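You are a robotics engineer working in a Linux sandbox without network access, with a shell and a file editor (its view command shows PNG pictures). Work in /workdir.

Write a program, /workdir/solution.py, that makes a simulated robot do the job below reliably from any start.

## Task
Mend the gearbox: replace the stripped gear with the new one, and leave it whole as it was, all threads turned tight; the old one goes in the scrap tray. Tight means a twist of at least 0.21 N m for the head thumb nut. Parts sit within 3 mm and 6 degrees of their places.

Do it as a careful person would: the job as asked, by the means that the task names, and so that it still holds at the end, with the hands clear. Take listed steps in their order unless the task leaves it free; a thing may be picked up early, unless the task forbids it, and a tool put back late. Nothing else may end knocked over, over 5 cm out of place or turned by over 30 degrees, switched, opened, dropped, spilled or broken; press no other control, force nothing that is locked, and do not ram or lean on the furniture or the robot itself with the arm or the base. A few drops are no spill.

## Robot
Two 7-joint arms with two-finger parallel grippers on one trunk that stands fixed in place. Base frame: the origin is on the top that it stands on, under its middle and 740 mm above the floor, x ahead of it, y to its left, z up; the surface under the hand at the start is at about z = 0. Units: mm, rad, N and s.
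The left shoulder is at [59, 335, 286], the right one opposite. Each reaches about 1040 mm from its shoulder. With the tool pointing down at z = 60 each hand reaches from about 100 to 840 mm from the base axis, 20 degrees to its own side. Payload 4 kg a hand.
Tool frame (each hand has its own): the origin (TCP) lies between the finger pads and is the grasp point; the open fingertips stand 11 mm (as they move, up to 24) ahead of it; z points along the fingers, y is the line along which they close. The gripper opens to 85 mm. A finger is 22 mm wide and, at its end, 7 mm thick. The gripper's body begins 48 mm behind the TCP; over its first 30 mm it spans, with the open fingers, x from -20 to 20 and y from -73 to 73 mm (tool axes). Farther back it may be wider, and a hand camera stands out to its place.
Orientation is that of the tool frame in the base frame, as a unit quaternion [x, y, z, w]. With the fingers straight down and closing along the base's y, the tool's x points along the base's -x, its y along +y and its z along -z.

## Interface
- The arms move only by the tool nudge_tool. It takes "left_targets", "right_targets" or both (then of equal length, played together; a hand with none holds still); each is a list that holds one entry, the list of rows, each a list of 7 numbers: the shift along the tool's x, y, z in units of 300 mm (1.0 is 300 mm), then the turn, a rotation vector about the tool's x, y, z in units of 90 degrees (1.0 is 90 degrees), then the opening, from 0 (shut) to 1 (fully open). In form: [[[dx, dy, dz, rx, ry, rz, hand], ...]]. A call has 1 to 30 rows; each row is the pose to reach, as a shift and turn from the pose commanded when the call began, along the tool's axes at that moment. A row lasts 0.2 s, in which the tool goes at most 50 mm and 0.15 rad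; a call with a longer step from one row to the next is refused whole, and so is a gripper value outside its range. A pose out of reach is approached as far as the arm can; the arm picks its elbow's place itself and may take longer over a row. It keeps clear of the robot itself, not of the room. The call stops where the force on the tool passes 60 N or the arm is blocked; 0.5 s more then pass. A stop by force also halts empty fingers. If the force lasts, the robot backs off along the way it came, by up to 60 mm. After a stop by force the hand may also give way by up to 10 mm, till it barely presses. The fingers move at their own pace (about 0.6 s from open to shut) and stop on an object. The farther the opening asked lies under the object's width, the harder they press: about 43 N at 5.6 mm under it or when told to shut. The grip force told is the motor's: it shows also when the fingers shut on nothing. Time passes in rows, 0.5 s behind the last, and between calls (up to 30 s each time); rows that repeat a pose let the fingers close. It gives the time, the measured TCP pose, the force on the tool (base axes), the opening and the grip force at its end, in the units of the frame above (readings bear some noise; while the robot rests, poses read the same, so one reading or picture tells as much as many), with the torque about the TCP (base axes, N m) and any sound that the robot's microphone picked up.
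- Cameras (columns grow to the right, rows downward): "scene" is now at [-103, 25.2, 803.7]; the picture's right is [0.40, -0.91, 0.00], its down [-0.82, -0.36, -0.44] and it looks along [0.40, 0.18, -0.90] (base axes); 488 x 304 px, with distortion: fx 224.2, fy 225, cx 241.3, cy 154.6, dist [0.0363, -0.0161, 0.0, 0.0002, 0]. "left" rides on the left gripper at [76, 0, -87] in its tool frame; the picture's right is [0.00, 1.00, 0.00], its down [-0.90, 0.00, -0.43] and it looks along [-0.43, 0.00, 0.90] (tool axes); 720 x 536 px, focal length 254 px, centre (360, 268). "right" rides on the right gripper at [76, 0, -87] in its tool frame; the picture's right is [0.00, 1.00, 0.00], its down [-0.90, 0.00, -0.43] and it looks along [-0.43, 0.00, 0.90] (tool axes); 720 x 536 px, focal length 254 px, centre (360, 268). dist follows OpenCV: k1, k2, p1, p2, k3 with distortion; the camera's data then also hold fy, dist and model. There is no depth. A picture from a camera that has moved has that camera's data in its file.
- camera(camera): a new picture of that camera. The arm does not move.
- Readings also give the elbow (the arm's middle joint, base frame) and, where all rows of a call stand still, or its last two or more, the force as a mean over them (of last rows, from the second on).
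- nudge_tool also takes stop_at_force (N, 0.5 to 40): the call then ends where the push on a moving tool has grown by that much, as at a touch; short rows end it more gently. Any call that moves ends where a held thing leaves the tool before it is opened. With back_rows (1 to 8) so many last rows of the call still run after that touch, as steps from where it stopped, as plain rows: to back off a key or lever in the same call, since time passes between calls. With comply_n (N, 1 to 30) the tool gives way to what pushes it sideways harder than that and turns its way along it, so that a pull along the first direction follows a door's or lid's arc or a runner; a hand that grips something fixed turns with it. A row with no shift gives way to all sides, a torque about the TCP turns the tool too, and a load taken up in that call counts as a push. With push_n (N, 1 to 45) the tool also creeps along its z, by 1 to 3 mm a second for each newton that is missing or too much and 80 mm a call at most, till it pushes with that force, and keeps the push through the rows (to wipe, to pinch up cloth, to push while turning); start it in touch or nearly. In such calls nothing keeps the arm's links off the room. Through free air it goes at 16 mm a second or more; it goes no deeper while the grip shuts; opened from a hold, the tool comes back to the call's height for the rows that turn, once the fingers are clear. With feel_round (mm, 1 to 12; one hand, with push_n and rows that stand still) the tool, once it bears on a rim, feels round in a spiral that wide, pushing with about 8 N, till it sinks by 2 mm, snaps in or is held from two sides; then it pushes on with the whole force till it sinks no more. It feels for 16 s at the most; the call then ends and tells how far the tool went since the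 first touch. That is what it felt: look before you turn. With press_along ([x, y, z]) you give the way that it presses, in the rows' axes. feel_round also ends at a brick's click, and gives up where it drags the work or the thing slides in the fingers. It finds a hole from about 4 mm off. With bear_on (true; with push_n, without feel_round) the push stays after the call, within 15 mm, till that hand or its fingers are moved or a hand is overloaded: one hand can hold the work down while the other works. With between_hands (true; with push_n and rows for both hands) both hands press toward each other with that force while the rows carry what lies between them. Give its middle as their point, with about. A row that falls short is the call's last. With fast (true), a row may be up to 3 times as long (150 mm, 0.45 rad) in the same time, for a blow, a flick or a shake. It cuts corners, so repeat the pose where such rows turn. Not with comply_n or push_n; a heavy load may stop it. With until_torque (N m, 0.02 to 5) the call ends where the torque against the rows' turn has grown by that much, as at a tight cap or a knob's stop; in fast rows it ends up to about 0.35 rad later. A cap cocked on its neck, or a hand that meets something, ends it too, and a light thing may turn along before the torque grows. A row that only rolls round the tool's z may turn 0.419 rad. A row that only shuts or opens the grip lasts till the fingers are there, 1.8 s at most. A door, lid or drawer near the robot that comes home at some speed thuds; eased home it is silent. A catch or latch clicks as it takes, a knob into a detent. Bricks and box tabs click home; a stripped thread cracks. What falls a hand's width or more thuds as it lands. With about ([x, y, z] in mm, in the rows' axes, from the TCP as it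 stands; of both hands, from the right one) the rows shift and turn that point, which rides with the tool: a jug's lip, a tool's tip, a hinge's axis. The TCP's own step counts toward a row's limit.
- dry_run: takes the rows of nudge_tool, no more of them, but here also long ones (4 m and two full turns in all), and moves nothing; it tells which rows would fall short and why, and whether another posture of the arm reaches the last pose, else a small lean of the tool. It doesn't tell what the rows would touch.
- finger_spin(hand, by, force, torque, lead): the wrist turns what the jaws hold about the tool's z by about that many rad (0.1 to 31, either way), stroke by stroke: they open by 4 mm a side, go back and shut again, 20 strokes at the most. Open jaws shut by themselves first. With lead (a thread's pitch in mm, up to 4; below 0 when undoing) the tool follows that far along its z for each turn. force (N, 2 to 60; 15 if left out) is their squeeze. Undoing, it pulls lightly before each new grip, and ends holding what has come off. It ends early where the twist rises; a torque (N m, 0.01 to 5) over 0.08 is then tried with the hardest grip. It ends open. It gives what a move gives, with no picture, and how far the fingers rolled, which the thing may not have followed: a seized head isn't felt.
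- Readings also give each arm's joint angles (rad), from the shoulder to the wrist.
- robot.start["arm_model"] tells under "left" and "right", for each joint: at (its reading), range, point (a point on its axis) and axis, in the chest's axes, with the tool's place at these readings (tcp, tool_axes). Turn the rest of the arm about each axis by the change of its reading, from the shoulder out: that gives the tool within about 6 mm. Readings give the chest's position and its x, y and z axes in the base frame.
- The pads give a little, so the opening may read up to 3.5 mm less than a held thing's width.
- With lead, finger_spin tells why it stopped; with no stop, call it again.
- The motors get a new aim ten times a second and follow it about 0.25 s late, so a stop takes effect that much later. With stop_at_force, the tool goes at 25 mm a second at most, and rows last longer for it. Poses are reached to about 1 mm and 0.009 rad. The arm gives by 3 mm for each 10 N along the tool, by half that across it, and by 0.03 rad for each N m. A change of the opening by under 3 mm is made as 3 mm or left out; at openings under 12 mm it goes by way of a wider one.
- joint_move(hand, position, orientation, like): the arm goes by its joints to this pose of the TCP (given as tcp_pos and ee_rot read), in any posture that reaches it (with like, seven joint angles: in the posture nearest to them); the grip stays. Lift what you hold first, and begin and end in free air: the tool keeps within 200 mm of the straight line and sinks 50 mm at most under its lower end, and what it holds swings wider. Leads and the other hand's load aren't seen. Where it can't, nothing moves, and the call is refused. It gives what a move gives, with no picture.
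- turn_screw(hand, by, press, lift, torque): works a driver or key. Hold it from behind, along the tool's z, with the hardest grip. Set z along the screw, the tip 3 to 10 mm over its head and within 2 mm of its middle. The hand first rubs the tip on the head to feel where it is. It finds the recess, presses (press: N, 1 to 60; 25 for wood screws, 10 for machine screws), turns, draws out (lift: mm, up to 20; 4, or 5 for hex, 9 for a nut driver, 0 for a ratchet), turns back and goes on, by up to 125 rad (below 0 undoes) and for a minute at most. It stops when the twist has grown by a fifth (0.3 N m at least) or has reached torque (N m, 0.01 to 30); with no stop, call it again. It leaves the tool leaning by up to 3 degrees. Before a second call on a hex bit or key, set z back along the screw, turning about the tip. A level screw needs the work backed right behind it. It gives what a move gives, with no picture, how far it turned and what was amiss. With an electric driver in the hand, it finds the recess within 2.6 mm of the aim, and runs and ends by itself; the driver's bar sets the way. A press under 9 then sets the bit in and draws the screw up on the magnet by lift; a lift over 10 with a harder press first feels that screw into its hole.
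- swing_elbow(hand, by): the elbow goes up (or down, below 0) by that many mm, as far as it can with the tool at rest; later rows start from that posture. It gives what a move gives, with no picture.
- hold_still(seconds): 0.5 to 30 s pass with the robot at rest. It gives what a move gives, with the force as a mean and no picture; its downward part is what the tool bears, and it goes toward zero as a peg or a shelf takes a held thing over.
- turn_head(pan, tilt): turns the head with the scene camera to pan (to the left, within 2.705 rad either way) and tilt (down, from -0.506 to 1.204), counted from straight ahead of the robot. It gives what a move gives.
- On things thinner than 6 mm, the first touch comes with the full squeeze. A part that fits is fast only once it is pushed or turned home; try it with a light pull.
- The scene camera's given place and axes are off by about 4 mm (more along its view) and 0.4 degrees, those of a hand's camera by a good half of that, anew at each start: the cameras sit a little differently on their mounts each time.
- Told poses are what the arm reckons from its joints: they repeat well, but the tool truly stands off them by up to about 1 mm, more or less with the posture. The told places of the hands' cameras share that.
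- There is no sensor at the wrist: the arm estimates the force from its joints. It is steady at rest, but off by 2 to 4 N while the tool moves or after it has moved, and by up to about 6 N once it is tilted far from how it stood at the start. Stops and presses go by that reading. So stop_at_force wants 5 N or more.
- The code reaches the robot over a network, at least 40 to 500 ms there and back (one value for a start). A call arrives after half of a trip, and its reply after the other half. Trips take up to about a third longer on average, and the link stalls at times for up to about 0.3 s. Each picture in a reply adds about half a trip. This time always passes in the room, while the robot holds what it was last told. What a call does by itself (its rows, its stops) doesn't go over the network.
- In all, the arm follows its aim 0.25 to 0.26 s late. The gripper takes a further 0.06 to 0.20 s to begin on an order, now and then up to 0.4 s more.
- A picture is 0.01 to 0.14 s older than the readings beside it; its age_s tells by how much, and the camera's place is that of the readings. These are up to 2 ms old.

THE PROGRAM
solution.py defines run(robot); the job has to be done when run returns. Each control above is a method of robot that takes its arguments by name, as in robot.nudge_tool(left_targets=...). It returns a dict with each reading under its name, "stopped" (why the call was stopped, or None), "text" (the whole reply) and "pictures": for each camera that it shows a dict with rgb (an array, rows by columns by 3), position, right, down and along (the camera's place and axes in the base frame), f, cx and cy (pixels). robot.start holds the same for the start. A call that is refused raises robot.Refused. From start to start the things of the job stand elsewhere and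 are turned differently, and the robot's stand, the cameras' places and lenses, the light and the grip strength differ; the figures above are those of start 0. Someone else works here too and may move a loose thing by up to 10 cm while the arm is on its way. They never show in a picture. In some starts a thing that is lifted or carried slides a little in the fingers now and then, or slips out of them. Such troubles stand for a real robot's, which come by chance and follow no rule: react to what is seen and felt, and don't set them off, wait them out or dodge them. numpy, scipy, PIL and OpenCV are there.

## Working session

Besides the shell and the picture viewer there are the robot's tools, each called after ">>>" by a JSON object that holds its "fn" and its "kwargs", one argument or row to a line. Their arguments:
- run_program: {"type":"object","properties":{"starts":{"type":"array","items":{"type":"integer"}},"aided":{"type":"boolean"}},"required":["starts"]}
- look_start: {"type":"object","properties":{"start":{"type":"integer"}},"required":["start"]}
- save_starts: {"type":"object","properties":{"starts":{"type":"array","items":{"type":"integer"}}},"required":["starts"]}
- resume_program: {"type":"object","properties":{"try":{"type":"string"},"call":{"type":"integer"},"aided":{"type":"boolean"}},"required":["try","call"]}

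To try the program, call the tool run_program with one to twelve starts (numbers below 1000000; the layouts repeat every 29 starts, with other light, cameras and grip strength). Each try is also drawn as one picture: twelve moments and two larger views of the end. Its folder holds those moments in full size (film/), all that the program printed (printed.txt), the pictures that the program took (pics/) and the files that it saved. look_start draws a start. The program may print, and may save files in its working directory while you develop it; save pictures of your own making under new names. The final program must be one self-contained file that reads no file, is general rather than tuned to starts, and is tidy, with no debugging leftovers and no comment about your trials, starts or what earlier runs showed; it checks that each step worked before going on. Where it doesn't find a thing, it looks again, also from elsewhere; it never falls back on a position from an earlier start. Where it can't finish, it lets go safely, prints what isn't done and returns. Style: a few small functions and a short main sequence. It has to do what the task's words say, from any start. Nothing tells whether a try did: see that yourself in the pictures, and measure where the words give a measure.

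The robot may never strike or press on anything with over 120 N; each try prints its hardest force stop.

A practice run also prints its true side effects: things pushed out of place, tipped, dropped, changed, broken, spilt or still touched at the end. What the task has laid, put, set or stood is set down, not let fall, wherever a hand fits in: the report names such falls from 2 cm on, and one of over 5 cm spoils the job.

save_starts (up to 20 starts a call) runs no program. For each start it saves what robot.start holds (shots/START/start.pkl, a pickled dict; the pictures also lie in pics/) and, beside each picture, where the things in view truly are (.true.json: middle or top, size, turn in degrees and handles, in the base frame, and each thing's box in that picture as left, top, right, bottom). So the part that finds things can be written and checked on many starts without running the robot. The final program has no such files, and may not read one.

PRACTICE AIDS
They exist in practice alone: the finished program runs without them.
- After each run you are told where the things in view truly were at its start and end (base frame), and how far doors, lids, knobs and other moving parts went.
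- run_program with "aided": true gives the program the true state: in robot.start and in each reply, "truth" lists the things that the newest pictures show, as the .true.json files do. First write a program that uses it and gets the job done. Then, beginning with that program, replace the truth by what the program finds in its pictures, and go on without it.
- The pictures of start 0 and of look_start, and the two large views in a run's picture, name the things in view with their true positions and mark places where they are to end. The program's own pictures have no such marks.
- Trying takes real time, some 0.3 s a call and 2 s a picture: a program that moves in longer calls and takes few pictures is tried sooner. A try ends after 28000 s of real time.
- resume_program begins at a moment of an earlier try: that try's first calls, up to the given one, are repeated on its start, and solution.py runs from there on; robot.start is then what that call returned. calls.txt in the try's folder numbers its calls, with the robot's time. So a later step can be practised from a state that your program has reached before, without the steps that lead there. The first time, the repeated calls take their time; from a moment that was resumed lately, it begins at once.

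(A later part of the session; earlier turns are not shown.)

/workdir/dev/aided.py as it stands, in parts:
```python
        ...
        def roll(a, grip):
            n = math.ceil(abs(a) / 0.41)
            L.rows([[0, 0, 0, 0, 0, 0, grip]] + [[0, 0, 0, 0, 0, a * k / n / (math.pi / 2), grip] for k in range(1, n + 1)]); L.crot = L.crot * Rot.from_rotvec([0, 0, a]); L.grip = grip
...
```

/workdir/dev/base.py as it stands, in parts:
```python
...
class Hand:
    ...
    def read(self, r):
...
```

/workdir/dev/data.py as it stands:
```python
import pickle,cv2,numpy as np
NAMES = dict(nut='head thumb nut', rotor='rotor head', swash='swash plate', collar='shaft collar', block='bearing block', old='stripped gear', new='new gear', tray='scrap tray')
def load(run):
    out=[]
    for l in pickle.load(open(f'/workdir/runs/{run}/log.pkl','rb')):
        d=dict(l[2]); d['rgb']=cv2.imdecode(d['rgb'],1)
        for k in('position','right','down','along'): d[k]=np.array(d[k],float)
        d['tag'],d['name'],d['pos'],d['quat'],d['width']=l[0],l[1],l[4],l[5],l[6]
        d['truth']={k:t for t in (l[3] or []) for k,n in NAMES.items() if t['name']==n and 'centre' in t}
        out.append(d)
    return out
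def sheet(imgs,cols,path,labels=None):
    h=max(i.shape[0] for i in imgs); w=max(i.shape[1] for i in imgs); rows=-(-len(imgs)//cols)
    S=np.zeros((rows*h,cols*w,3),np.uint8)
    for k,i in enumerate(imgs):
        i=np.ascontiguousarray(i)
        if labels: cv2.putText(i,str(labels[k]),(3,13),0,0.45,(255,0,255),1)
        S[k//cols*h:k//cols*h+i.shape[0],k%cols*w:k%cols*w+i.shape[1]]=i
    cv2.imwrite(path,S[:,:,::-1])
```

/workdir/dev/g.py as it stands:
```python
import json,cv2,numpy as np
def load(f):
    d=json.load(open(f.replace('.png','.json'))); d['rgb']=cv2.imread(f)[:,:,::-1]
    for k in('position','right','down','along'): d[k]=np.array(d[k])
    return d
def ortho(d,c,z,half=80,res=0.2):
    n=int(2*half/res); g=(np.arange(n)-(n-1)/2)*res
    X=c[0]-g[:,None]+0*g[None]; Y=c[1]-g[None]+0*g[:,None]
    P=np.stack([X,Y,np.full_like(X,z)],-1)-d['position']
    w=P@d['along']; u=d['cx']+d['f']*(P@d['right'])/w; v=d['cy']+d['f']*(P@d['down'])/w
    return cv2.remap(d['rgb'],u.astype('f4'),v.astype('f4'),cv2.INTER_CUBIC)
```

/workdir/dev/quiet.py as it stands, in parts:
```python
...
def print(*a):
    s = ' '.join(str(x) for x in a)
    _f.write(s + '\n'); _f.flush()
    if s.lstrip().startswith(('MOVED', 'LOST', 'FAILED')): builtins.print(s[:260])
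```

View /workdir/m.png

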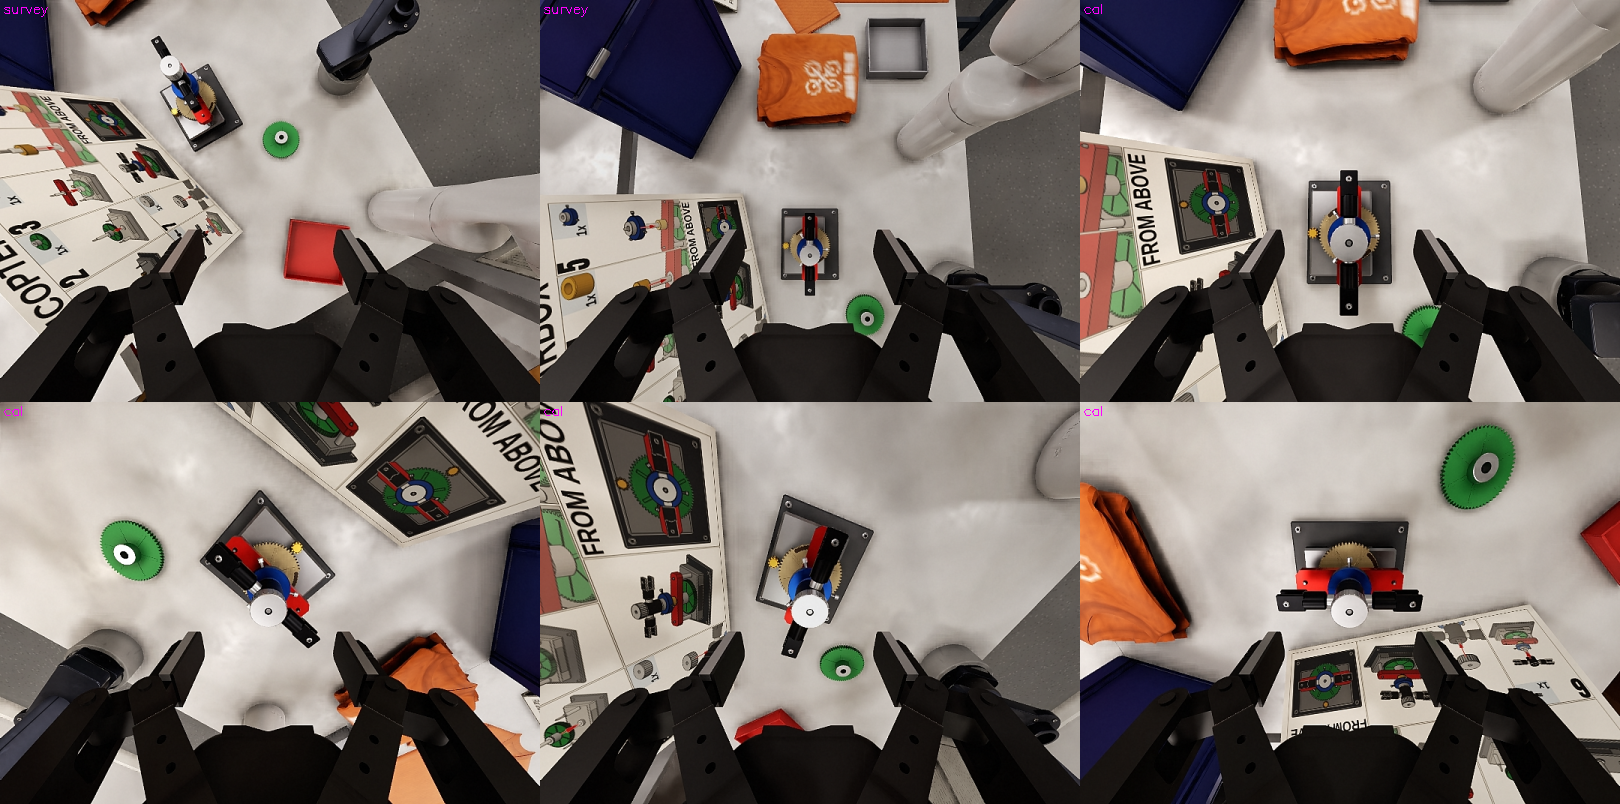

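```bash
cd /workdir && python - <<'EOF'
import sys; sys.path.insert(0,'dev')
from data import *
import pickle
d=pickle.load(open('shots/33/start.pkl','rb')); print(d['left_joint angles'], d['right_joint angles'], d['left_tcp_pos'])
D=load('015_start31')
idx=[48,55,62,69,76,83, 51,58,65,72,79,86, 53,60,67,74,81,91]
sheet([D[i]['rgb'][130:450,220:500] for i in idx],6,'m.png',[D[i]['tag']+' '+D[i]['name'] for i in idx])
EOF
```

```text
[0.281, 0.234, 0.485, 1.396, -0.108, 1.538, -2.946] [0.661, 0.204, -0.026, 1.255, 0.005, 1.682, 2.456] [467.5, 362.6, 374.3]
```

View /workdir/m.png

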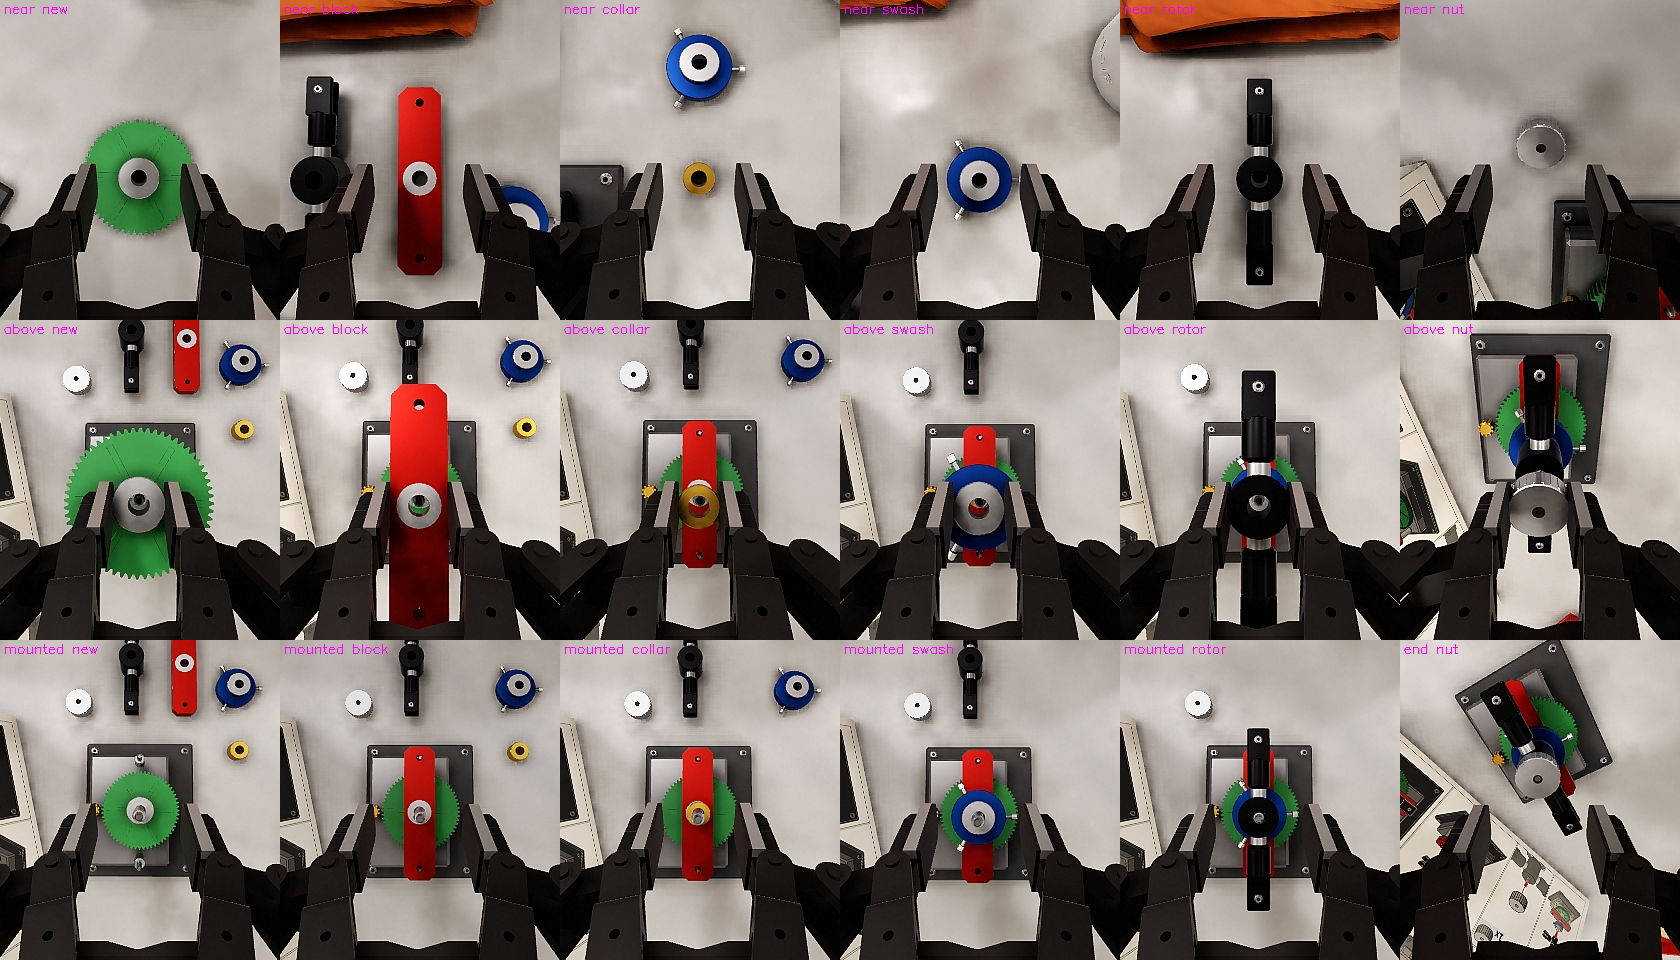

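```bash
cd /workdir && python - <<'EOF'
import sys; sys.path.insert(0,'dev')
from data import *
runs=['014_start1','014_start16']+['015_start%d'%s for s in (31,32,34,35,36,38,40,54,55)]
rows=[[] for _ in range(6)]
for r in runs:
    D=load(r)
    def last(tag,name): return [d for d in D if d['tag']==tag and d['name']==name][-1]['rgb']
    rows[0].append(last('near','nut')[205:355,285:435])
    rows[1].append(last('above','nut')[245:395,285:435])
    rows[2].append(last('above','swash')[245:395,285:435])
    rows[3].append(last('above','collar')[245:395,285:435])
    rows[4].append(last('above','rotor')[175:355,285:435][::1][:150])
    rows[5].append(last('near','old')[235:385,285:435])
sheet(sum(rows,[]),len(runs),'m.png')
EOF
for r in runs/015_start*; do echo $r $(grep -c "^down" $r/verbose.txt); done; grep -h " above " runs/015_start{34,38,54,55}/verbose.txt | cut -c1-120
```

```text
runs/015_start31 6
runs/015_start32 6
runs/015_start33 0
runs/015_start34 6
runs/015_start35 7
runs/015_start36 6
runs/015_start37 0
runs/015_start38 6
runs/015_start39 0
runs/015_start40 6
runs/015_start54 6
runs/015_start55 6
   above new t 329.0 at [264. -90. 162.] 30.0 tilt 0 in hand [ 7.2  0.5 24.3] w 26.8
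   above block t 373.9 at [264. -91. 156.] -90.0 tilt 1 in hand [10.   0.8 20.4] w 30.0
   above collar t 401.9 at [265. -89. 157.] -90.0 tilt 0 in hand [ 7.3 -0.7 20.7] w 22.0
   above swash t 429.4 at [265. -90. 158.] -90.0 tilt 0 in hand [ 6.6  0.3 28.6] w 28.0
   above rotor t 455.6 at [265. -90. 165.] -96.0 tilt 0 in hand [ 8.1 -0.5 17.9] w 29.6
   above nut t 480.1 at [265. -89. 156.] 23.0 tilt 0 in hand [-1.1 -0.3 18.2] w 29.6
   above new t 272.2 at [ 265. -141.  162.] 134.0 tilt 0 in hand [ 8.1 -0.4 24.4] w 28.0
   above block t 297.2 at [ 266. -139.  156.] -90.0 tilt 0 in hand [ 7.1 -0.9 20.9] w 30.0
   above collar t 319.4 at [ 266. -140.  157.] -90.0 tilt 0 in hand [ 7.7 -1.1 20. ] w 22.0
   above swash t 341.6 at [ 266.  -140.5  159. ] -84.0 tilt 1 in hand [ 6.2 -1.1 27.9] w 27.6
   above rotor t 364.5 at [ 265. -140.  165.] -90.0 tilt 0 in hand [ 7.2 -0.  18. ] w 30.0
   above nut t 384.8 at [ 266. -141.  156.] 23.0 tilt 0 in hand [-0.7  0.2 18.1] w 29.6
   above new t 326.4 at [265. -91. 162.] -180.0 tilt 0 in hand [ 8.1 -0.3 24.3] w 28.0
   above block t 357.9 at [264. -90. 155.] -90.0 tilt 0 in hand [ 7.6 -0.  20.9] w 30.0
   above collar t 385.8 at [264. -90. 157.] -98.0 tilt 0 in hand [ 7.9 -0.1 21.1] w 21.6
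   above swash t 413.2 at [264. -89. 159.] -90.0 tilt 0 in hand [ 5.  -0.  28.1] w 28.0
   above rotor t 441.6 at [265. -88. 163.] -94.0 tilt 0 in hand [ 6.1 -0.  19.4] w 30.0
   above nut t 467.2 at [265. -90. 157.] 23.0 tilt 0 in hand [-0.3 -0.9 18.4] w 29.6
   above new t 270.0 at [ 266. -141.  162.] 33.0 tilt 0 in hand [ 8.7 -1.3 23.4] w 27.4
   above block t 293.7 at [ 265. -139.  156.] -90.0 tilt 0 in hand [ 7.2 -0.  20.9] w 30.0
   above collar t 314.8 at [ 266. -140.  157.] -90.0 tilt 0 in hand [ 8.3 -0.9 20.6] w 21.8
   above swash t 346.1 at [ 265.  -140.2  159. ] -92.0 tilt 0 in hand [ 5.9  0.  27.9] w 28.1
   above rotor t 365.4 at [ 266. -140.  165.] -90.0 tilt 0 in hand [ 7.9 -0.4 17.6] w 30.0
   above nut t 385.6 at [ 267. -140.  157.] 23.0 tilt 0 in hand [-1.5 -0.8 17.3] w 29.6
```

View /workdir/m.png

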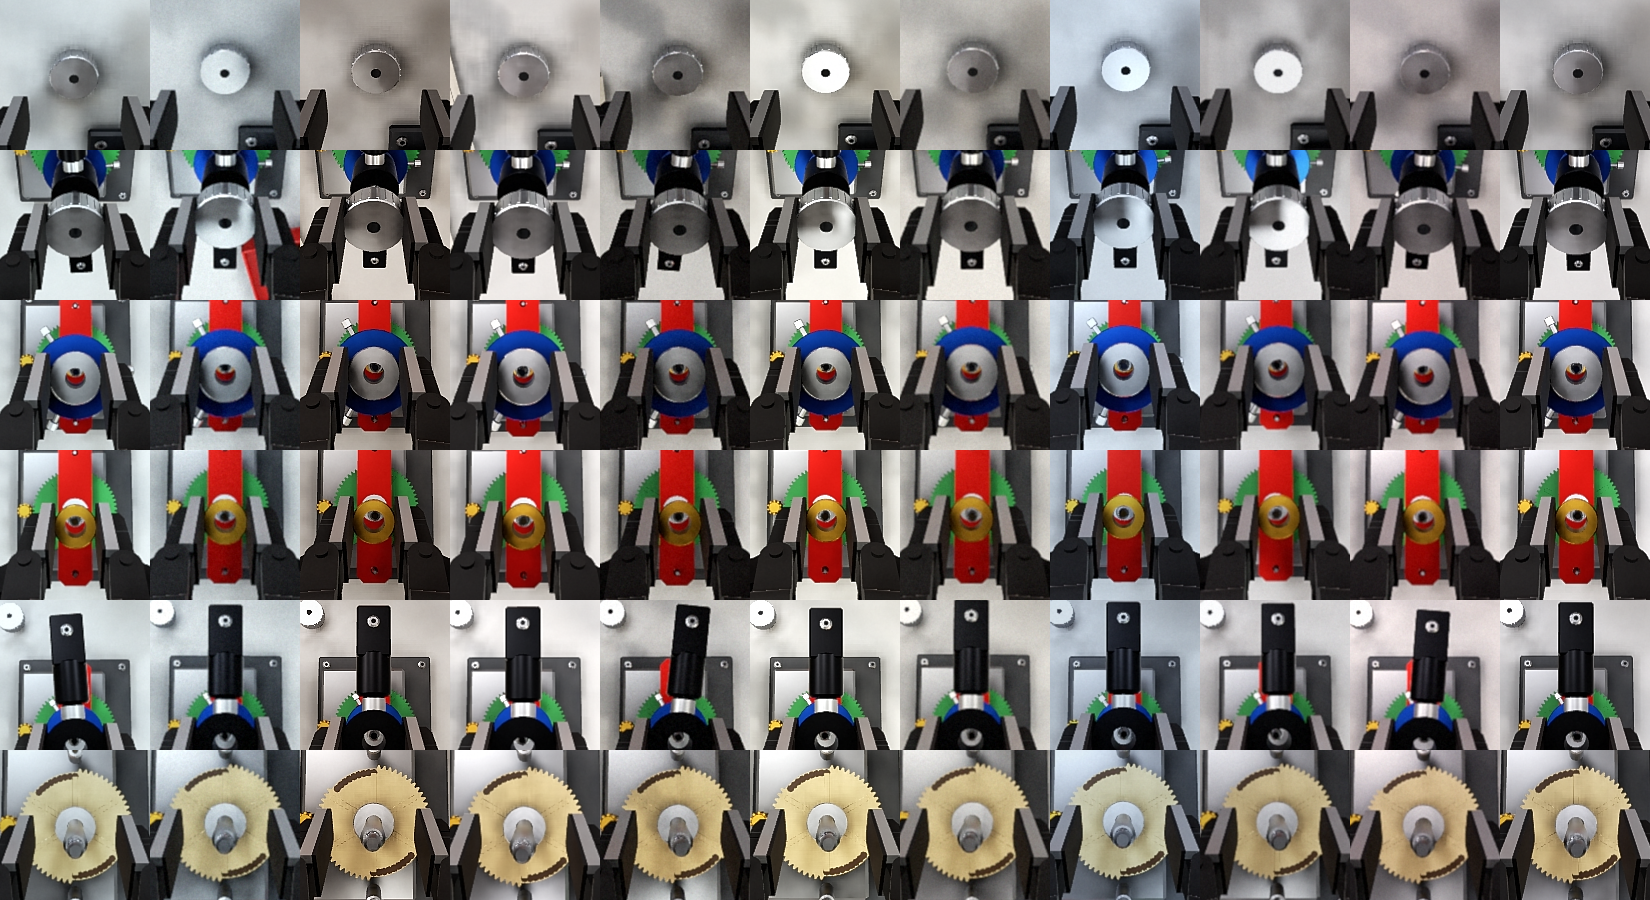

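```bash
cd /workdir && cat >> dev/data.py <<'EOF'
def ortho(d,c,z,half=80,res=0.2,halfy=None):
    halfy=halfy or half
    gx=(np.arange(int(2*half/res))+0.5)*res-half; gy=(np.arange(int(2*halfy/res))+0.5)*res-halfy
    X=c[0]-gx[:,None]+0*gy[None]; Y=c[1]-gy[None]+0*gx[:,None]
    P=np.stack([X,Y,np.full_like(X,z)],-1)-d['position']
    w=P@d['along']; u=d['cx']+d['f']*(P@d['right'])/w; v=d['cy']+d['f']*(P@d['down'])/w
    return cv2.remap(d['rgb'],u.astype('f4'),v.astype('f4'),cv2.INTER_CUBIC)
def grid(im,res,step=10):
    im=im.copy(); h,w=im.shape[:2]
    for k in range(-20,21):
        for j in range(-20,21):
            x=int(w/2+k*step/res); y=int(h/2+j*step/res)
            if 0<=x<w and 0<=y<h: im[y:y+2,x:x+2]=(255,0,255) if (k and j) else (0,255,255)
    return im
EOF
python - <<'EOF'
import sys; sys.path.insert(0,'dev')
from data import *
D=load('015_start31'); E=load('015_start39')
g=lambda im:(255*(im/255.)**0.6).astype(np.uint8)
r=0.18
a=grid(g(ortho(D[76],D[76]['truth']['rotor']['centre'],22,30,r,72)),r)
b=grid(g(ortho(E[-1],E[-1]['truth']['rotor']['centre'],22,30,r,72)),r)
c=grid(ortho(D[55],D[55]['truth']['block']['centre'],12,30,r,72),r)
d=grid(g(ortho(D[6],[315,-90],115,30,r,72)),r)
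e=np.hstack([grid(ortho(D[69],np.array(D[69]['truth']['swash']['centre'])+[5,0,0],10,36,r),r),grid(ortho(D[62],D[62]['truth']['collar']['centre'],14,36,r),r)])
f=np.hstack([grid(ortho(D[48],np.array(D[48]['truth']['new']['centre'])+[10,10,0],9,36,r),r),grid(ortho(D[83],D[83]['truth']['nut']['centre'],13,36,r),r)])
sheet([a,b,c,d,e,f],2,'m.png')
for k,t in D[2]['truth'].items(): print(k,t['centre'],t['size'],t.get('foot_top_z'))
print(D[62]['truth']['collar'])
EOF
```

```text
new [193.0, 65.0, 12.0] [83.0, 83.0, 23.0] [0.0, 23.0]
block [315.0, -90.0, 62.0] [128.0, 30.0, 12.0] [56.0, 68.0]
swash [310.0, -90.0, 91.0] [62.0, 58.0, 18.0] [82.0, 100.0]
rotor [315.0, -90.0, 115.0] [134.0, 30.0, 30.0] [100.0, 130.0]
nut [315.0, -90.0, 136.0] [32.0, 32.0, 13.0] [130.0, 143.0]
old [315.0, -90.0, 44.0] [83.0, 83.0, 23.0] [32.0, 55.0]
{'name': 'shaft collar', 'centre': [195.0, -161.0, 7.0], 'size': [22.0, 22.0, 14.0], 'yaw': -90.0, 'tilt': 0, 'foot_top_z': [0.0, 14.0]}
```

View /workdir/m.png

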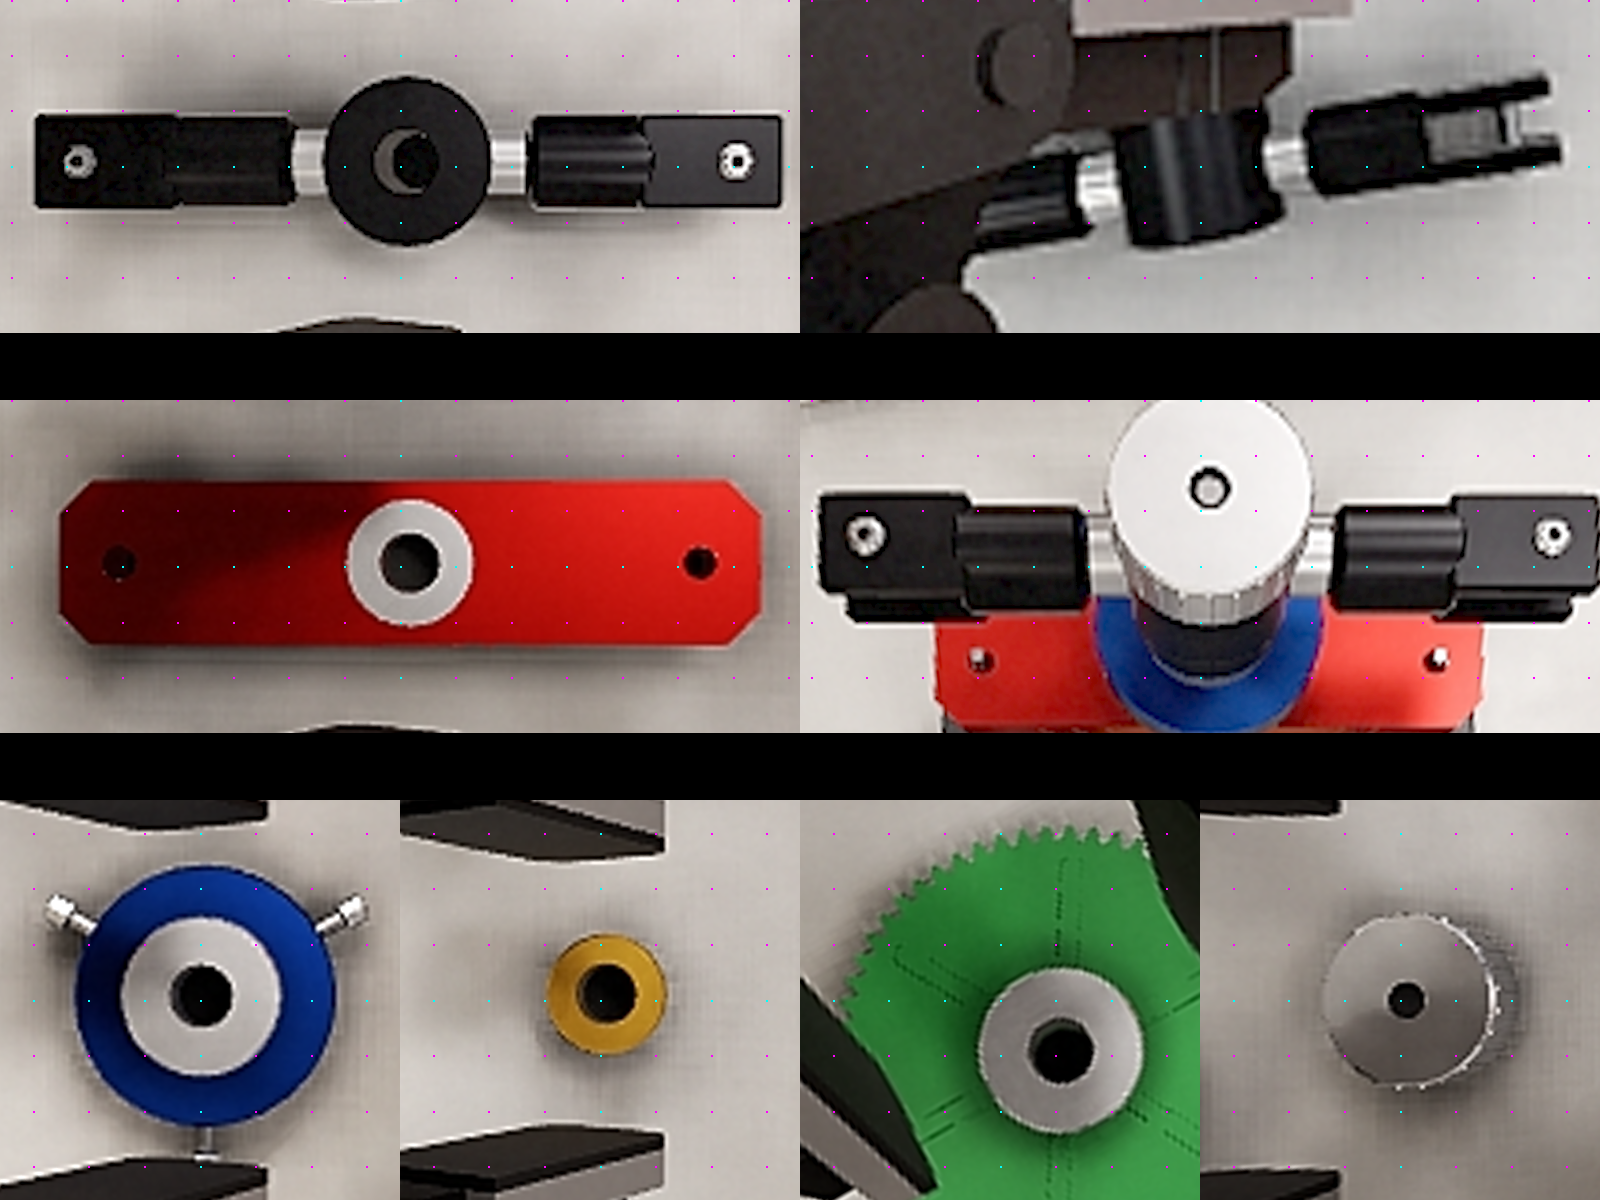

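```bash
cd /workdir && python - <<'EOF'
import glob,json,numpy as np
for f in sorted(glob.glob('runs/0[01]*_start0/pics/*right.json')):
    d=json.load(open(f)); 
    if abs(d['along'][2])<0.75: print(f, np.round(d['position']), np.round(d['along'],2))
EOF
```

```text
(no output)
```

```bash
cd /workdir && python - <<'EOF'
import glob,json,numpy as np
for f in sorted(glob.glob('runs/0*_start0/pics/*.json')):
    d=json.load(open(f)); 
    if 'along' in d and abs(d['along'][2])<0.86 and 'scene' not in f: print(f, np.round(d['position']), np.round(d['along'],2))
EOF
ls runs/015_start39/film runs/00[4-9]_start0/pics | head -60
```

```text
runs/005_start0/pics/006_left.json [315.  76. 161.] [ 0.   -0.7  -0.71]
runs/005_start0/pics/008_left.json [313.  95. 137.] [ 0.01 -0.89 -0.46]
runs/005_start0/pics/012_left.json [290.  91. 164.] [ 0.12 -0.75 -0.65]
runs/005_start0/pics/014_left.json [289.  90. 163.] [ 0.13 -0.75 -0.65]
runs/005_start0/pics/016_left.json [289.  90. 163.] [ 0.13 -0.75 -0.65]
runs/005_start0/pics/022_left.json [289.  90. 163.] [ 0.13 -0.75 -0.65]
runs/005_start0/pics/026_left.json [289.  90. 163.] [ 0.13 -0.75 -0.65]
runs/004_start0/pics:
000_left.json
000_left.png
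000_right.json
000_right.png
000_scene.json
000_scene.png
003_right.json
003_right.png
005_right.json
005_right.png
008_right.json
008_right.png
010_right.json
010_right.png
012_right.json
012_right.png
015_right.json
015_right.png
017_right.json
017_right.png
019_right.json
019_right.png
022_right.json
022_right.png
024_right.json
024_right.png
026_right.json
026_right.png
029_right.json
029_right.png
031_right.json
031_right.png
033_right.json
033_right.png
036_right.json
036_right.png

runs/005_start0/pics:
000_left.json
000_left.png
000_right.json
000_right.png
000_scene.json
000_scene.png
004_left.json
004_left.png
006_left.json
006_left.png
008_left.json
008_left.png
012_left.json
012_left.png
014_left.json
014_left.png
016_left.json
016_left.png
021_right.json
021_right.png
022_left.json
```

```bash
cd /workdir && python - <<'EOF'
import sys; sys.path.insert(0,'dev')
from g import load as ld
from data import *
g=lambda im:(255*(im/255.)**0.6).astype(np.uint8)
def side(d,y0,res=0.2):
    xs=315+(np.arange(800)-400)*res; zs=160-np.arange(800)*res
    X,Z=np.meshgrid(xs,zs); P=np.stack([X,np.full_like(X,y0),Z],-1)-d['position']
    w=P@d['along']; u=d['cx']+d['f']*(P@d['right'])/w; v=d['cy']+d['f']*(P@d['down'])/w
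    im=g(cv2.remap(d['rgb'],u.astype('f4'),v.astype('f4'),cv2.INTER_CUBIC))
    for z in range(0,160,10):
        y=int((160-z)/res); im[y:y+1,380:420:3]=(255,0,255); cv2.putText(im,str(z),(0,y),0,0.4,(255,0,255)); im[y:y+1,::20]=(255,0,255)
    return im
a=side(ld('runs/005_start0/pics/008_left.png'),-90)
import glob
print(sorted(glob.glob('runs/015_start39/film/*'))[-4:])
D=load('015_start31')
b=cv2.resize(D[2]['rgb'][250:450,0:300],None,fx=2.66,fy=4,interpolation=cv2.INTER_CUBIC)
E=load('015_start39')
b=g(cv2.resize(E[-2]['rgb'][170:370,330:530],None,fx=4,fy=4,interpolation=cv2.INTER_CUBIC))
sheet([a,b],2,'m.png')
EOF
```

```text
['runs/015_start39/film/08_121s.png', 'runs/015_start39/film/09_136s.png', 'runs/015_start39/film/10_164s.png', 'runs/015_start39/film/11_170s.png']
```

View /workdir/m.png

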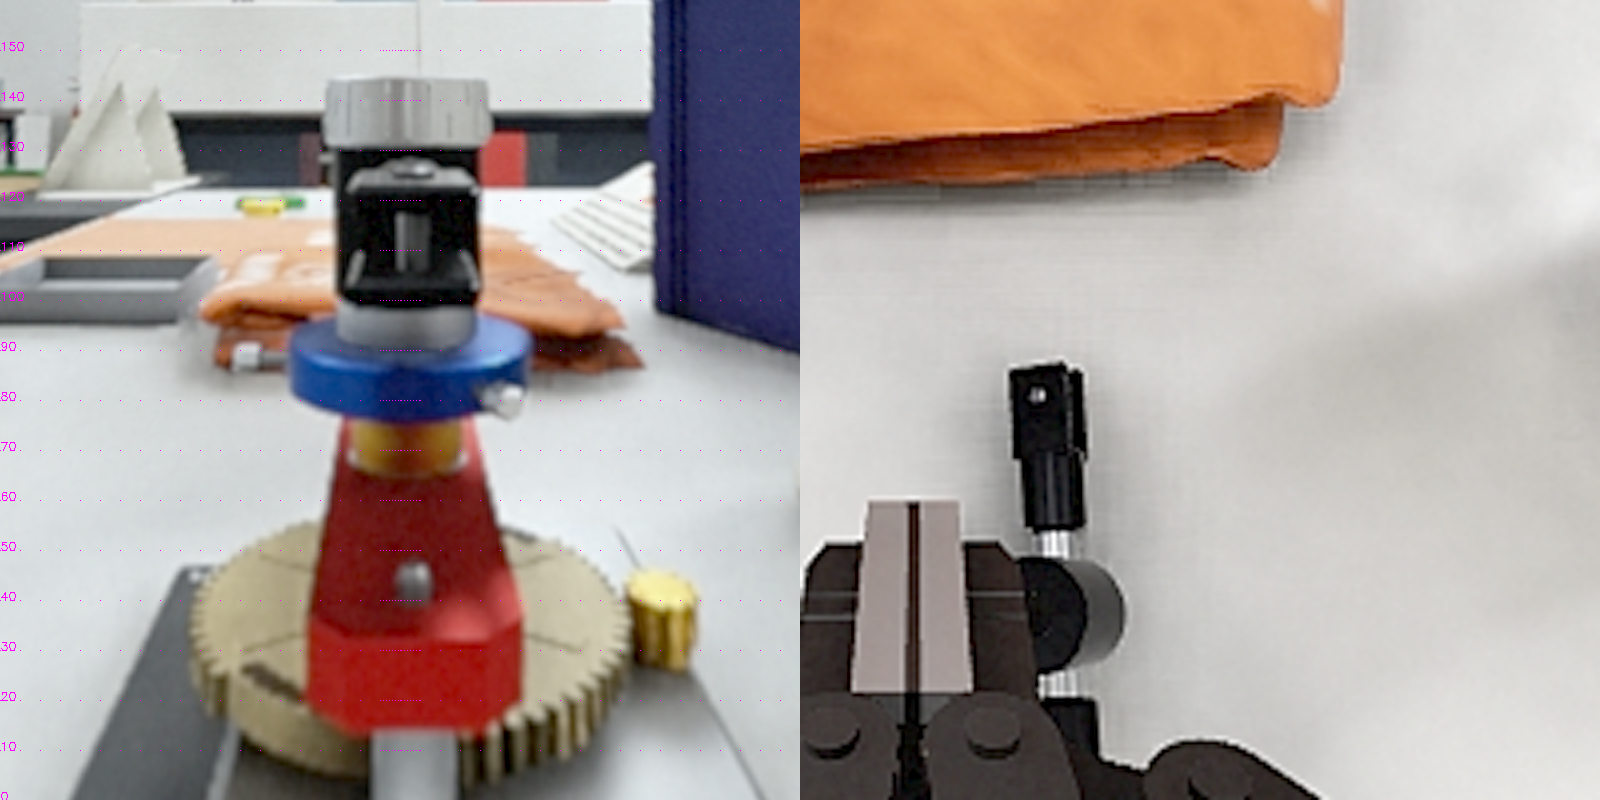

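```bash
mkdir -p /workdir/src && cd /workdir && cat > src/a_head.py <<'EOF'
"""Replace the stripped gear of the gearbox, working with the left hand and its camera.

Units are mm, N and degrees unless a name says otherwise. A pose is a 4 x 4 matrix in the
base frame; the frame of a part has its origin in the middle of its foot and z along its bore.
"""
import math
from dataclasses import dataclass

import cv2
import numpy as np
from scipy.optimize import least_squares
from scipy.spatial.transform import Rotation


# ---------------------------------------------------------------- poses

def shift(x=0.0, y=0.0, z=0.0):
    pose = np.eye(4)
    pose[:3, 3] = x, y, z
    return pose


def turn(x=0.0, y=0.0, z=0.0):
    """Rotation by a rotation vector in degrees."""
    pose = np.eye(4)
    pose[:3, :3] = cv2.Rodrigues(np.radians([x, y, z]))[0]
    return pose


def apply(pose, points):
    return points @ pose[:3, :3].T + pose[:3, 3]


def inverse(pose):
    return np.linalg.inv(pose)


def rotvec(pose):
    return Rotation.from_matrix(pose[:3, :3]).as_rotvec(degrees=True)


def yaw_of(pose):
    return math.degrees(math.atan2(pose[1, 0], pose[0, 0]))


def tilt_of(pose):
    return math.degrees(math.acos(np.clip(pose[2, 2], -1, 1)))


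def wrap(angle, period=360):
    return (angle + period / 2) % period - period / 2


def apart(a, b):
    """Horizontal distance between two poses."""
    return float(np.linalg.norm(a[:2, 3] - b[:2, 3]))


EOF
cat > src/b_models.py <<'EOF'
# ---------------------------------------------------------------- shapes

# Weights on log(R, G, B) that rise by about 1 from the surroundings into each colour.
COLOURS = {
    'red': (0.8, -0.4, -0.4), 'green': (-1.0, 1.6, -0.6), 'blue': (-0.8, 0.0, 0.8),
    'brass': (0.0, 1.2, -1.2), 'tan': (0.6, 2.4, -3.0), 'black': (-0.4, -0.4, -0.4),
    'steel': (0.2, 0.2, 0.2), 'hole': (0.0, 0.0, 0.0),
}


def prism(colour, corners, z0, z1, at=np.eye(4)):
    """A convex solid: its colour and its vertices."""
    return colour, apply(at, np.array([(x, y, z) for z in (z0, z1) for x, y in corners], float))


def box(colour, x, y, z0, z1, at=np.eye(4)):
    return prism(colour, [(-x, -y), (x, -y), (x, y), (-x, y)], z0, z1, at)


def disc(colour, radius, z0, z1, at=np.eye(4)):
    angles = np.linspace(0, 2 * math.pi, 36, endpoint=False)
    return prism(colour, radius * np.c_[np.cos(angles), np.sin(angles)], z0, z1, at)


def rod(colour, radius, start, end, height, yaw):
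    """A level cylinder that points away from the bore."""
    return disc(colour, radius, start, end, turn(z=yaw) @ shift(z=height) @ turn(y=90))


def faces(colour, radius, height, at=np.eye(4)):
    """A round mark on both ends of a part."""
    return [disc(colour, radius, z, z, at) for z in (0, height)]


def gear_shape(colour):
    return [disc(colour, 40.2, 0, 10), disc('steel', 14, 10, 23), *faces('hole', 5.3, 23)]


def block_shape():
    corners = [(i * x, j * y) for x, y in ((64, 9), (58, 15)) for i in (1, -1) for j in (1, -1)]
    return [prism('red', corners, 0, 12), *faces('steel', 11.3, 12)]


def swash_shape():
    pins = [rod('steel', *size, 5, yaw) for size in ((1.5, 24, 29), (2.6, 29, 34)) for yaw in (30, 150, 270)]
    return [disc('blue', 24, 0, 10), disc('steel', 14, 10, 18), *faces('hole', 5.3, 18), *pins]


def rotor_shape():
    solids = [disc('black', 15, 0, 30)]
    for yaw in (0, 180):
        fork = turn(z=yaw) @ shift(x=55)
        solids += [rod('steel', 6, 15, 22, 20, yaw), rod('black', 8, 22, 43, 20, yaw),
                   box('black', 12, 8, 12, 15, fork), box('black', 12, 8, 25, 28, fork)]
    return solids


@dataclass(eq=False)
class Part:
    name: str
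    shape: list
    seat: float = 0.0       # height of its foot in the gearbox, above the table
    height: float = 0.0
    width: float = 0.0      # between the jaws
    lip: float = 0.0        # the fingers stay this far above its foot
    period: float = 0.0     # turn after which it looks the same; 0 if it is round
    pose: np.ndarray = None


EOF
cat > src/c_vision.py <<'EOF'
# ---------------------------------------------------------------- vision

class View:
    """One picture with the place of its camera; what the gripper hides is masked."""

    def __init__(self, picture, mount=np.eye(4), gripper=()):
        told = np.eye(4)
        told[:3] = np.array([picture[key] for key in ('right', 'down', 'along', 'position')]).T
        self.pose = told @ mount
        self.lens = np.array([[picture['f'], 0, picture['cx']],
                              [0, picture.get('fy', picture['f']), picture['cy']], [0, 0, 1]])
        rgb = np.asarray(picture['rgb'], np.float32)
        if 'dist' in picture:
            rgb = cv2.undistort(rgb, self.lens, np.array(picture['dist'], float))
        self.rgb = cv2.GaussianBlur(rgb, (0, 0), 0.6)
        self.log = np.log(self.rgb + 15)
        self.hidden = np.zeros(rgb.shape[:2], np.uint8)
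        for _, vertices in gripper:
            fill(self.hidden, self.project(vertices), 1)

    def project(self, points, correction=np.eye(4)):
        rays = apply(inverse(self.pose @ correction), points) @ self.lens.T
        return rays[..., :2] / np.maximum(rays[..., 2:], 1) - 0.5


def fill(image, pixels, value):
    hull = cv2.convexHull(np.clip(pixels * 16, -1e6, 1e6).astype(np.int32))
    cv2.fillConvexPoly(image, hull, value, shift=4)


def lookup(image, pixels):
    """Nearest pixels of an image; outside it, those of its border."""
    column, row = (np.clip(np.rint(pixels[..., i]), 0, image.shape[1 - i] - 1).astype(int) for i in (0, 1))
    return image[row, column]


def outline(view, shape, pose, spacing):
    """Points on the visible colour edges of a shape, their picture normals and colour weights."""
    solids = sorted(shape, key=lambda solid: apply(pose, solid[1].mean(0))[2])
    colours = np.array([(0, 0, 0)] + [COLOURS[colour] for colour, _ in solids])
    labels = np.zeros(view.hidden.shape, np.uint8)
    points, normals, owners = [], [], []
    for label, (_, vertices) in enumerate(solids, 1):
        pixels = view.project(apply(pose, vertices))
        fill(labels, pixels, label)
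        hull = cv2.convexHull(pixels.astype(np.float32)).ravel()
        sides = pixels[np.roll(hull, -1)] - pixels[hull]
        lengths = np.linalg.norm(sides, axis=1) + 1e-9
        ends = np.cumsum(lengths)
        count = int(np.clip(ends[-1] / spacing, 6, 200))
        marks = (np.arange(count) + 0.5) * ends[-1] / count
        side = np.searchsorted(ends, marks)
        back = ((ends[side] - marks) / lengths[side])[:, None]
        points.append(vertices[hull[side]] * back + vertices[np.roll(hull, -1)[side]] * (1 - back))
        normals.append(sides[side, ::-1] * (1, -1) / lengths[side, None])
        owners.append(np.full(count, label))
    points, normals, owners = (np.concatenate(x) for x in (points, normals, owners))
    pixels = view.project(apply(pose, points))
    inner, outer = lookup(labels, pixels - 1.5 * normals), lookup(labels, pixels + 2.5 * normals)
    weights = colours[owners] - colours[outer]
    keep = (inner == owners) & (outer < owners) & weights.any(1)
    shiny = np.array([False] + [colour == 'steel' for colour, _ in solids])[owners] & (outer == 0)
    return points[keep], normals[keep], weights[keep], shiny[keep]


def contrast(view, pixels, normals, weights, shiny, reach):
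    """How well each edge point shows, from 0 to 1; nan where the gripper hides it."""
    inner, outer = pixels - reach * normals, pixels + reach * normals
    step = ((lookup(view.log, inner) - lookup(view.log, outer)) * weights).sum(-1)
    step = np.clip(np.where(shiny, 4 * np.abs(step), step) / 0.5, 0, 1)
    return np.where(lookup(view.hidden, pixels), np.nan, step)


def scan(view, shape, poses, radius, step=2.5):
    """Slide the shape about each of the poses, level with the table; the best pose and its score."""
    line = np.arange(-(radius // step), radius // step + 1) * step
    offsets = np.array([(x, y, 0) for x in line for y in line if math.hypot(x, y) <= radius], np.float32)
    best = 0.0, poses[0]
    for pose in poses:
        scale = view.lens[0, 0] / abs(view.pose[2, 3] - pose[2, 3])
        points, *edge = outline(view, shape, pose, 5 * scale)
        if len(points):
            pixels = view.project(apply(pose, points) + offsets[:, None])
            shown = contrast(view, pixels, *edge, max(1.2, 0.8 * step * scale))
            scores = np.nan_to_num(shown, nan=0.4).mean(1)
            if scores.max() > best[0]:
                best = float(scores.max()), shift(*offsets[scores.argmax()]) @ pose
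    return best


def find_edges(view, shape, pose, reach):
    """Search along the outline's normals: shape points, normals and the pixels of their edges."""
    points, normals, weights, shiny = outline(view, shape, pose, 2.0)
    pixels = view.project(apply(pose, points))
    steps = np.arange(-reach - 1, reach + 1.01, 0.25)
    lines = (pixels[:, None] + steps[:, None] * normals[:, None]).astype(np.float32)
    if not len(lines):
        return points, normals, pixels
    profile = (cv2.remap(view.rgb, lines, None, cv2.INTER_LINEAR) * weights[:, None]).sum(-1)
    slope = profile[:, :-8] - profile[:, 8:]
    slope = np.where(shiny[:, None], np.abs(slope), slope)
    steps = steps[4:-4]
    peak = (slope * (1 - 0.4 * (steps / reach) ** 2)).argmax(1)
    near = np.abs(steps - steps[peak, None]) <= 1.5
    mass = np.maximum(slope - 0.6 * slope[np.arange(len(peak)), peak, None], 0) * near + 1e-9
    edges = pixels + normals * ((mass * steps).sum(1) / mass.sum(1))[:, None]
    clear = ~lookup(view.hidden, lines).any(1)
    keep = clear & (contrast(view, edges, normals, weights, shiny, 2) > 0.3)
    return points[keep], normals[keep], edges[keep]


def nudged(pose, change):
    """Shift a pose and turn it about its own origin, both along the base axes."""
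    return shift(*(pose[:3, 3] + change[:3])) @ turn(*change[3:]) @ shift(*-pose[:3, 3]) @ pose


def refine(views, shape, pose, slack, mount_slack=(0,) * 6):
    """Fit the shape's outline to the pictures; slack tells how far each of x, y, z and the turns may be off.

    Gives the pose and the correction of the camera's mount.
    """
    slack = np.array([*slack, *mount_slack], float)
    free, values = slack > 0, np.zeros((slack > 0).sum())
    told = [view.pose for view in views]

    def unpack(values):
        change = np.zeros(12)
        change[free] = values * slack[free]
        return nudged(pose, change[:6]), nudged(np.eye(4), change[6:])

    def errors(values, edges):
        fitted, mount = unpack(values)
        gaps = []
        for view, camera, (points, normals, pixels) in zip(views, told, edges):
            view.pose = camera @ mount
            gaps.append(((view.project(apply(fitted, points)) - pixels) * normals).sum(1))
        gaps = np.concatenate(gaps)
        return np.r_[np.sign(gaps) * np.sqrt(np.log1p((gaps / 0.8) ** 2)), values]

    for reach in (6, 4, 2.5, 2):
        edges = [find_edges(view, shape, unpack(values)[0], reach) for view in views]
        values = least_squares(errors, values, args=(edges,), method='lm', xtol=1e-3).x
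        errors(values, edges)
    return unpack(values)


def match(view, shape, pose):
    """The share of the visible outline that the picture confirms."""
    points, *edge = outline(view, shape, pose, 2.0)
    shown = contrast(view, view.project(apply(pose, points)), *edge, 2)
    return float(np.nansum(shown) / max(np.isfinite(shown).sum(), 0.3 * len(shown), 1))


EOF
cat > dev/vt.py <<'EOF'
import sys,time; sys.path.insert(0,'/workdir/dev')
from data import load, sheet
for f in ('a_head','b_models','c_vision'): exec(open(f'/workdir/src/{f}.py').read())
SH=dict(new=gear_shape('green'),old=gear_shape('tan'),block=block_shape(),swash=swash_shape(),rotor=rotor_shape(),
  collar=[disc('brass',11,0,14),*faces('hole',5.3,14)], nut=[disc('steel',16,0,13),*faces('hole',3.2,13)])
H=dict(new=23,old=23,block=12,swash=18,rotor=30,collar=14,nut=13)
SEAT=dict(old=32,block=56,collar=68,swash=82,rotor=100,nut=130)
def tip_ahead(w): return 11+53*(math.sqrt(1-(w/114-0.079)**2)-0.751)
def gripper(tool,w):
    s=[box('black',24,80,-80,-46,tool)]
    for sg in (1,-1):
        t=tip_ahead(w)
        s.append(box('black',11.5,4.5,t-38,t+0.5,tool@shift(y=sg*(w/2+4))))
        s.append(box('black',20,22,-60,t-31,tool@shift(y=sg*(w/2+23))))
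        s.append(box('black',8,7,t-38,t-6,tool@shift(y=sg*(w/2+8))))
    return s
def toolpose(d):
    T=np.eye(4); T[:3,:3]=Rotation.from_quat(d['quat']).as_matrix(); T[:3,3]=d['pos']; return T
def view(d,mount=np.eye(4)):
    return View(d,mount,gripper(toolpose(d),d['width']) if d['pos'] is not None else ())
def truepose(d,k):
    t=d['truth'][k]; T=shift(*t['centre'])@turn(z=t['yaw'])@shift(0,5 if k=='swash' else 0,-H[k]/2); return T
def draw(v,shape,pose,box=None,z=4):
    im=np.clip(v.rgb,0,255).astype(np.uint8); im=(255*(im/255.)**0.7).astype(np.uint8); im[v.hidden>0,2]+=50
    p,n,w,s=outline(v,shape,pose,2); px=v.project(apply(pose,p))
    c=v.project(pose[:3,3]+[0,0,10]); b=box or 50
    x0,y0=int(c[0])-b,int(c[1])-b
    im=cv2.copyMakeBorder(im,400,400,400,400,0)[y0+400:y0+400+2*b,x0+400:x0+400+2*b]; im=cv2.resize(im,None,fx=z,fy=z,interpolation=cv2.INTER_CUBIC)
    for q in px: cv2.circle(im,tuple(np.rint((q-[x0,y0]+0.5)*z-0.5).astype(int).tolist()),0 if z<3 else 1,(255,0,255),-1)
    return im
def placed(shape,T): return [(c,apply(T,v)) for c,v in shape]
PLATE=[box('black',80,65,0,5)]
RUNS=['014_start1','014_start16']+['015_start%d'%s for s in (31,32,34,35,36,38,40,54,55)]
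EOF
cat > /tmp/t1.py <<'EOF'
exec(open('/workdir/dev/vt.py').read())
D=load('015_start31')
GB=PLATE+sum([placed(SH[k],shift(z=SEAT[k])) for k in SEAT],[])
T=shift(315,-90,0)@turn(z=-90)
ims=[]
for i in (3,4,5,6):
    v=view(D[i]); ims.append(draw(v,GB,T@shift(z=0),130,3))
sheet(ims[:2]+[cv2.resize(np.where(view(D[i]).hidden[...,None],D[i]['rgb']//2+[0,0,100],D[i]['rgb']).astype(np.uint8),(780,580)) for i in (3,65)],2,'/workdir/m.png')
EOF
python /tmp/t1.py
```

```text
Traceback (most recent call last):
  File "/tmp/t1.py", line 7, in <module>
    v=view(D[i]); ims.append(draw(v,GB,T@shift(z=0),130,3))
                             ~~~~^^^^^^^^^^^^^^^^^^^^^^^^^
  File "<string>", line 25, in draw
  File "<string>", line 47, in outline
IndexError: arrays used as indices must be of integer (or boolean) type
```

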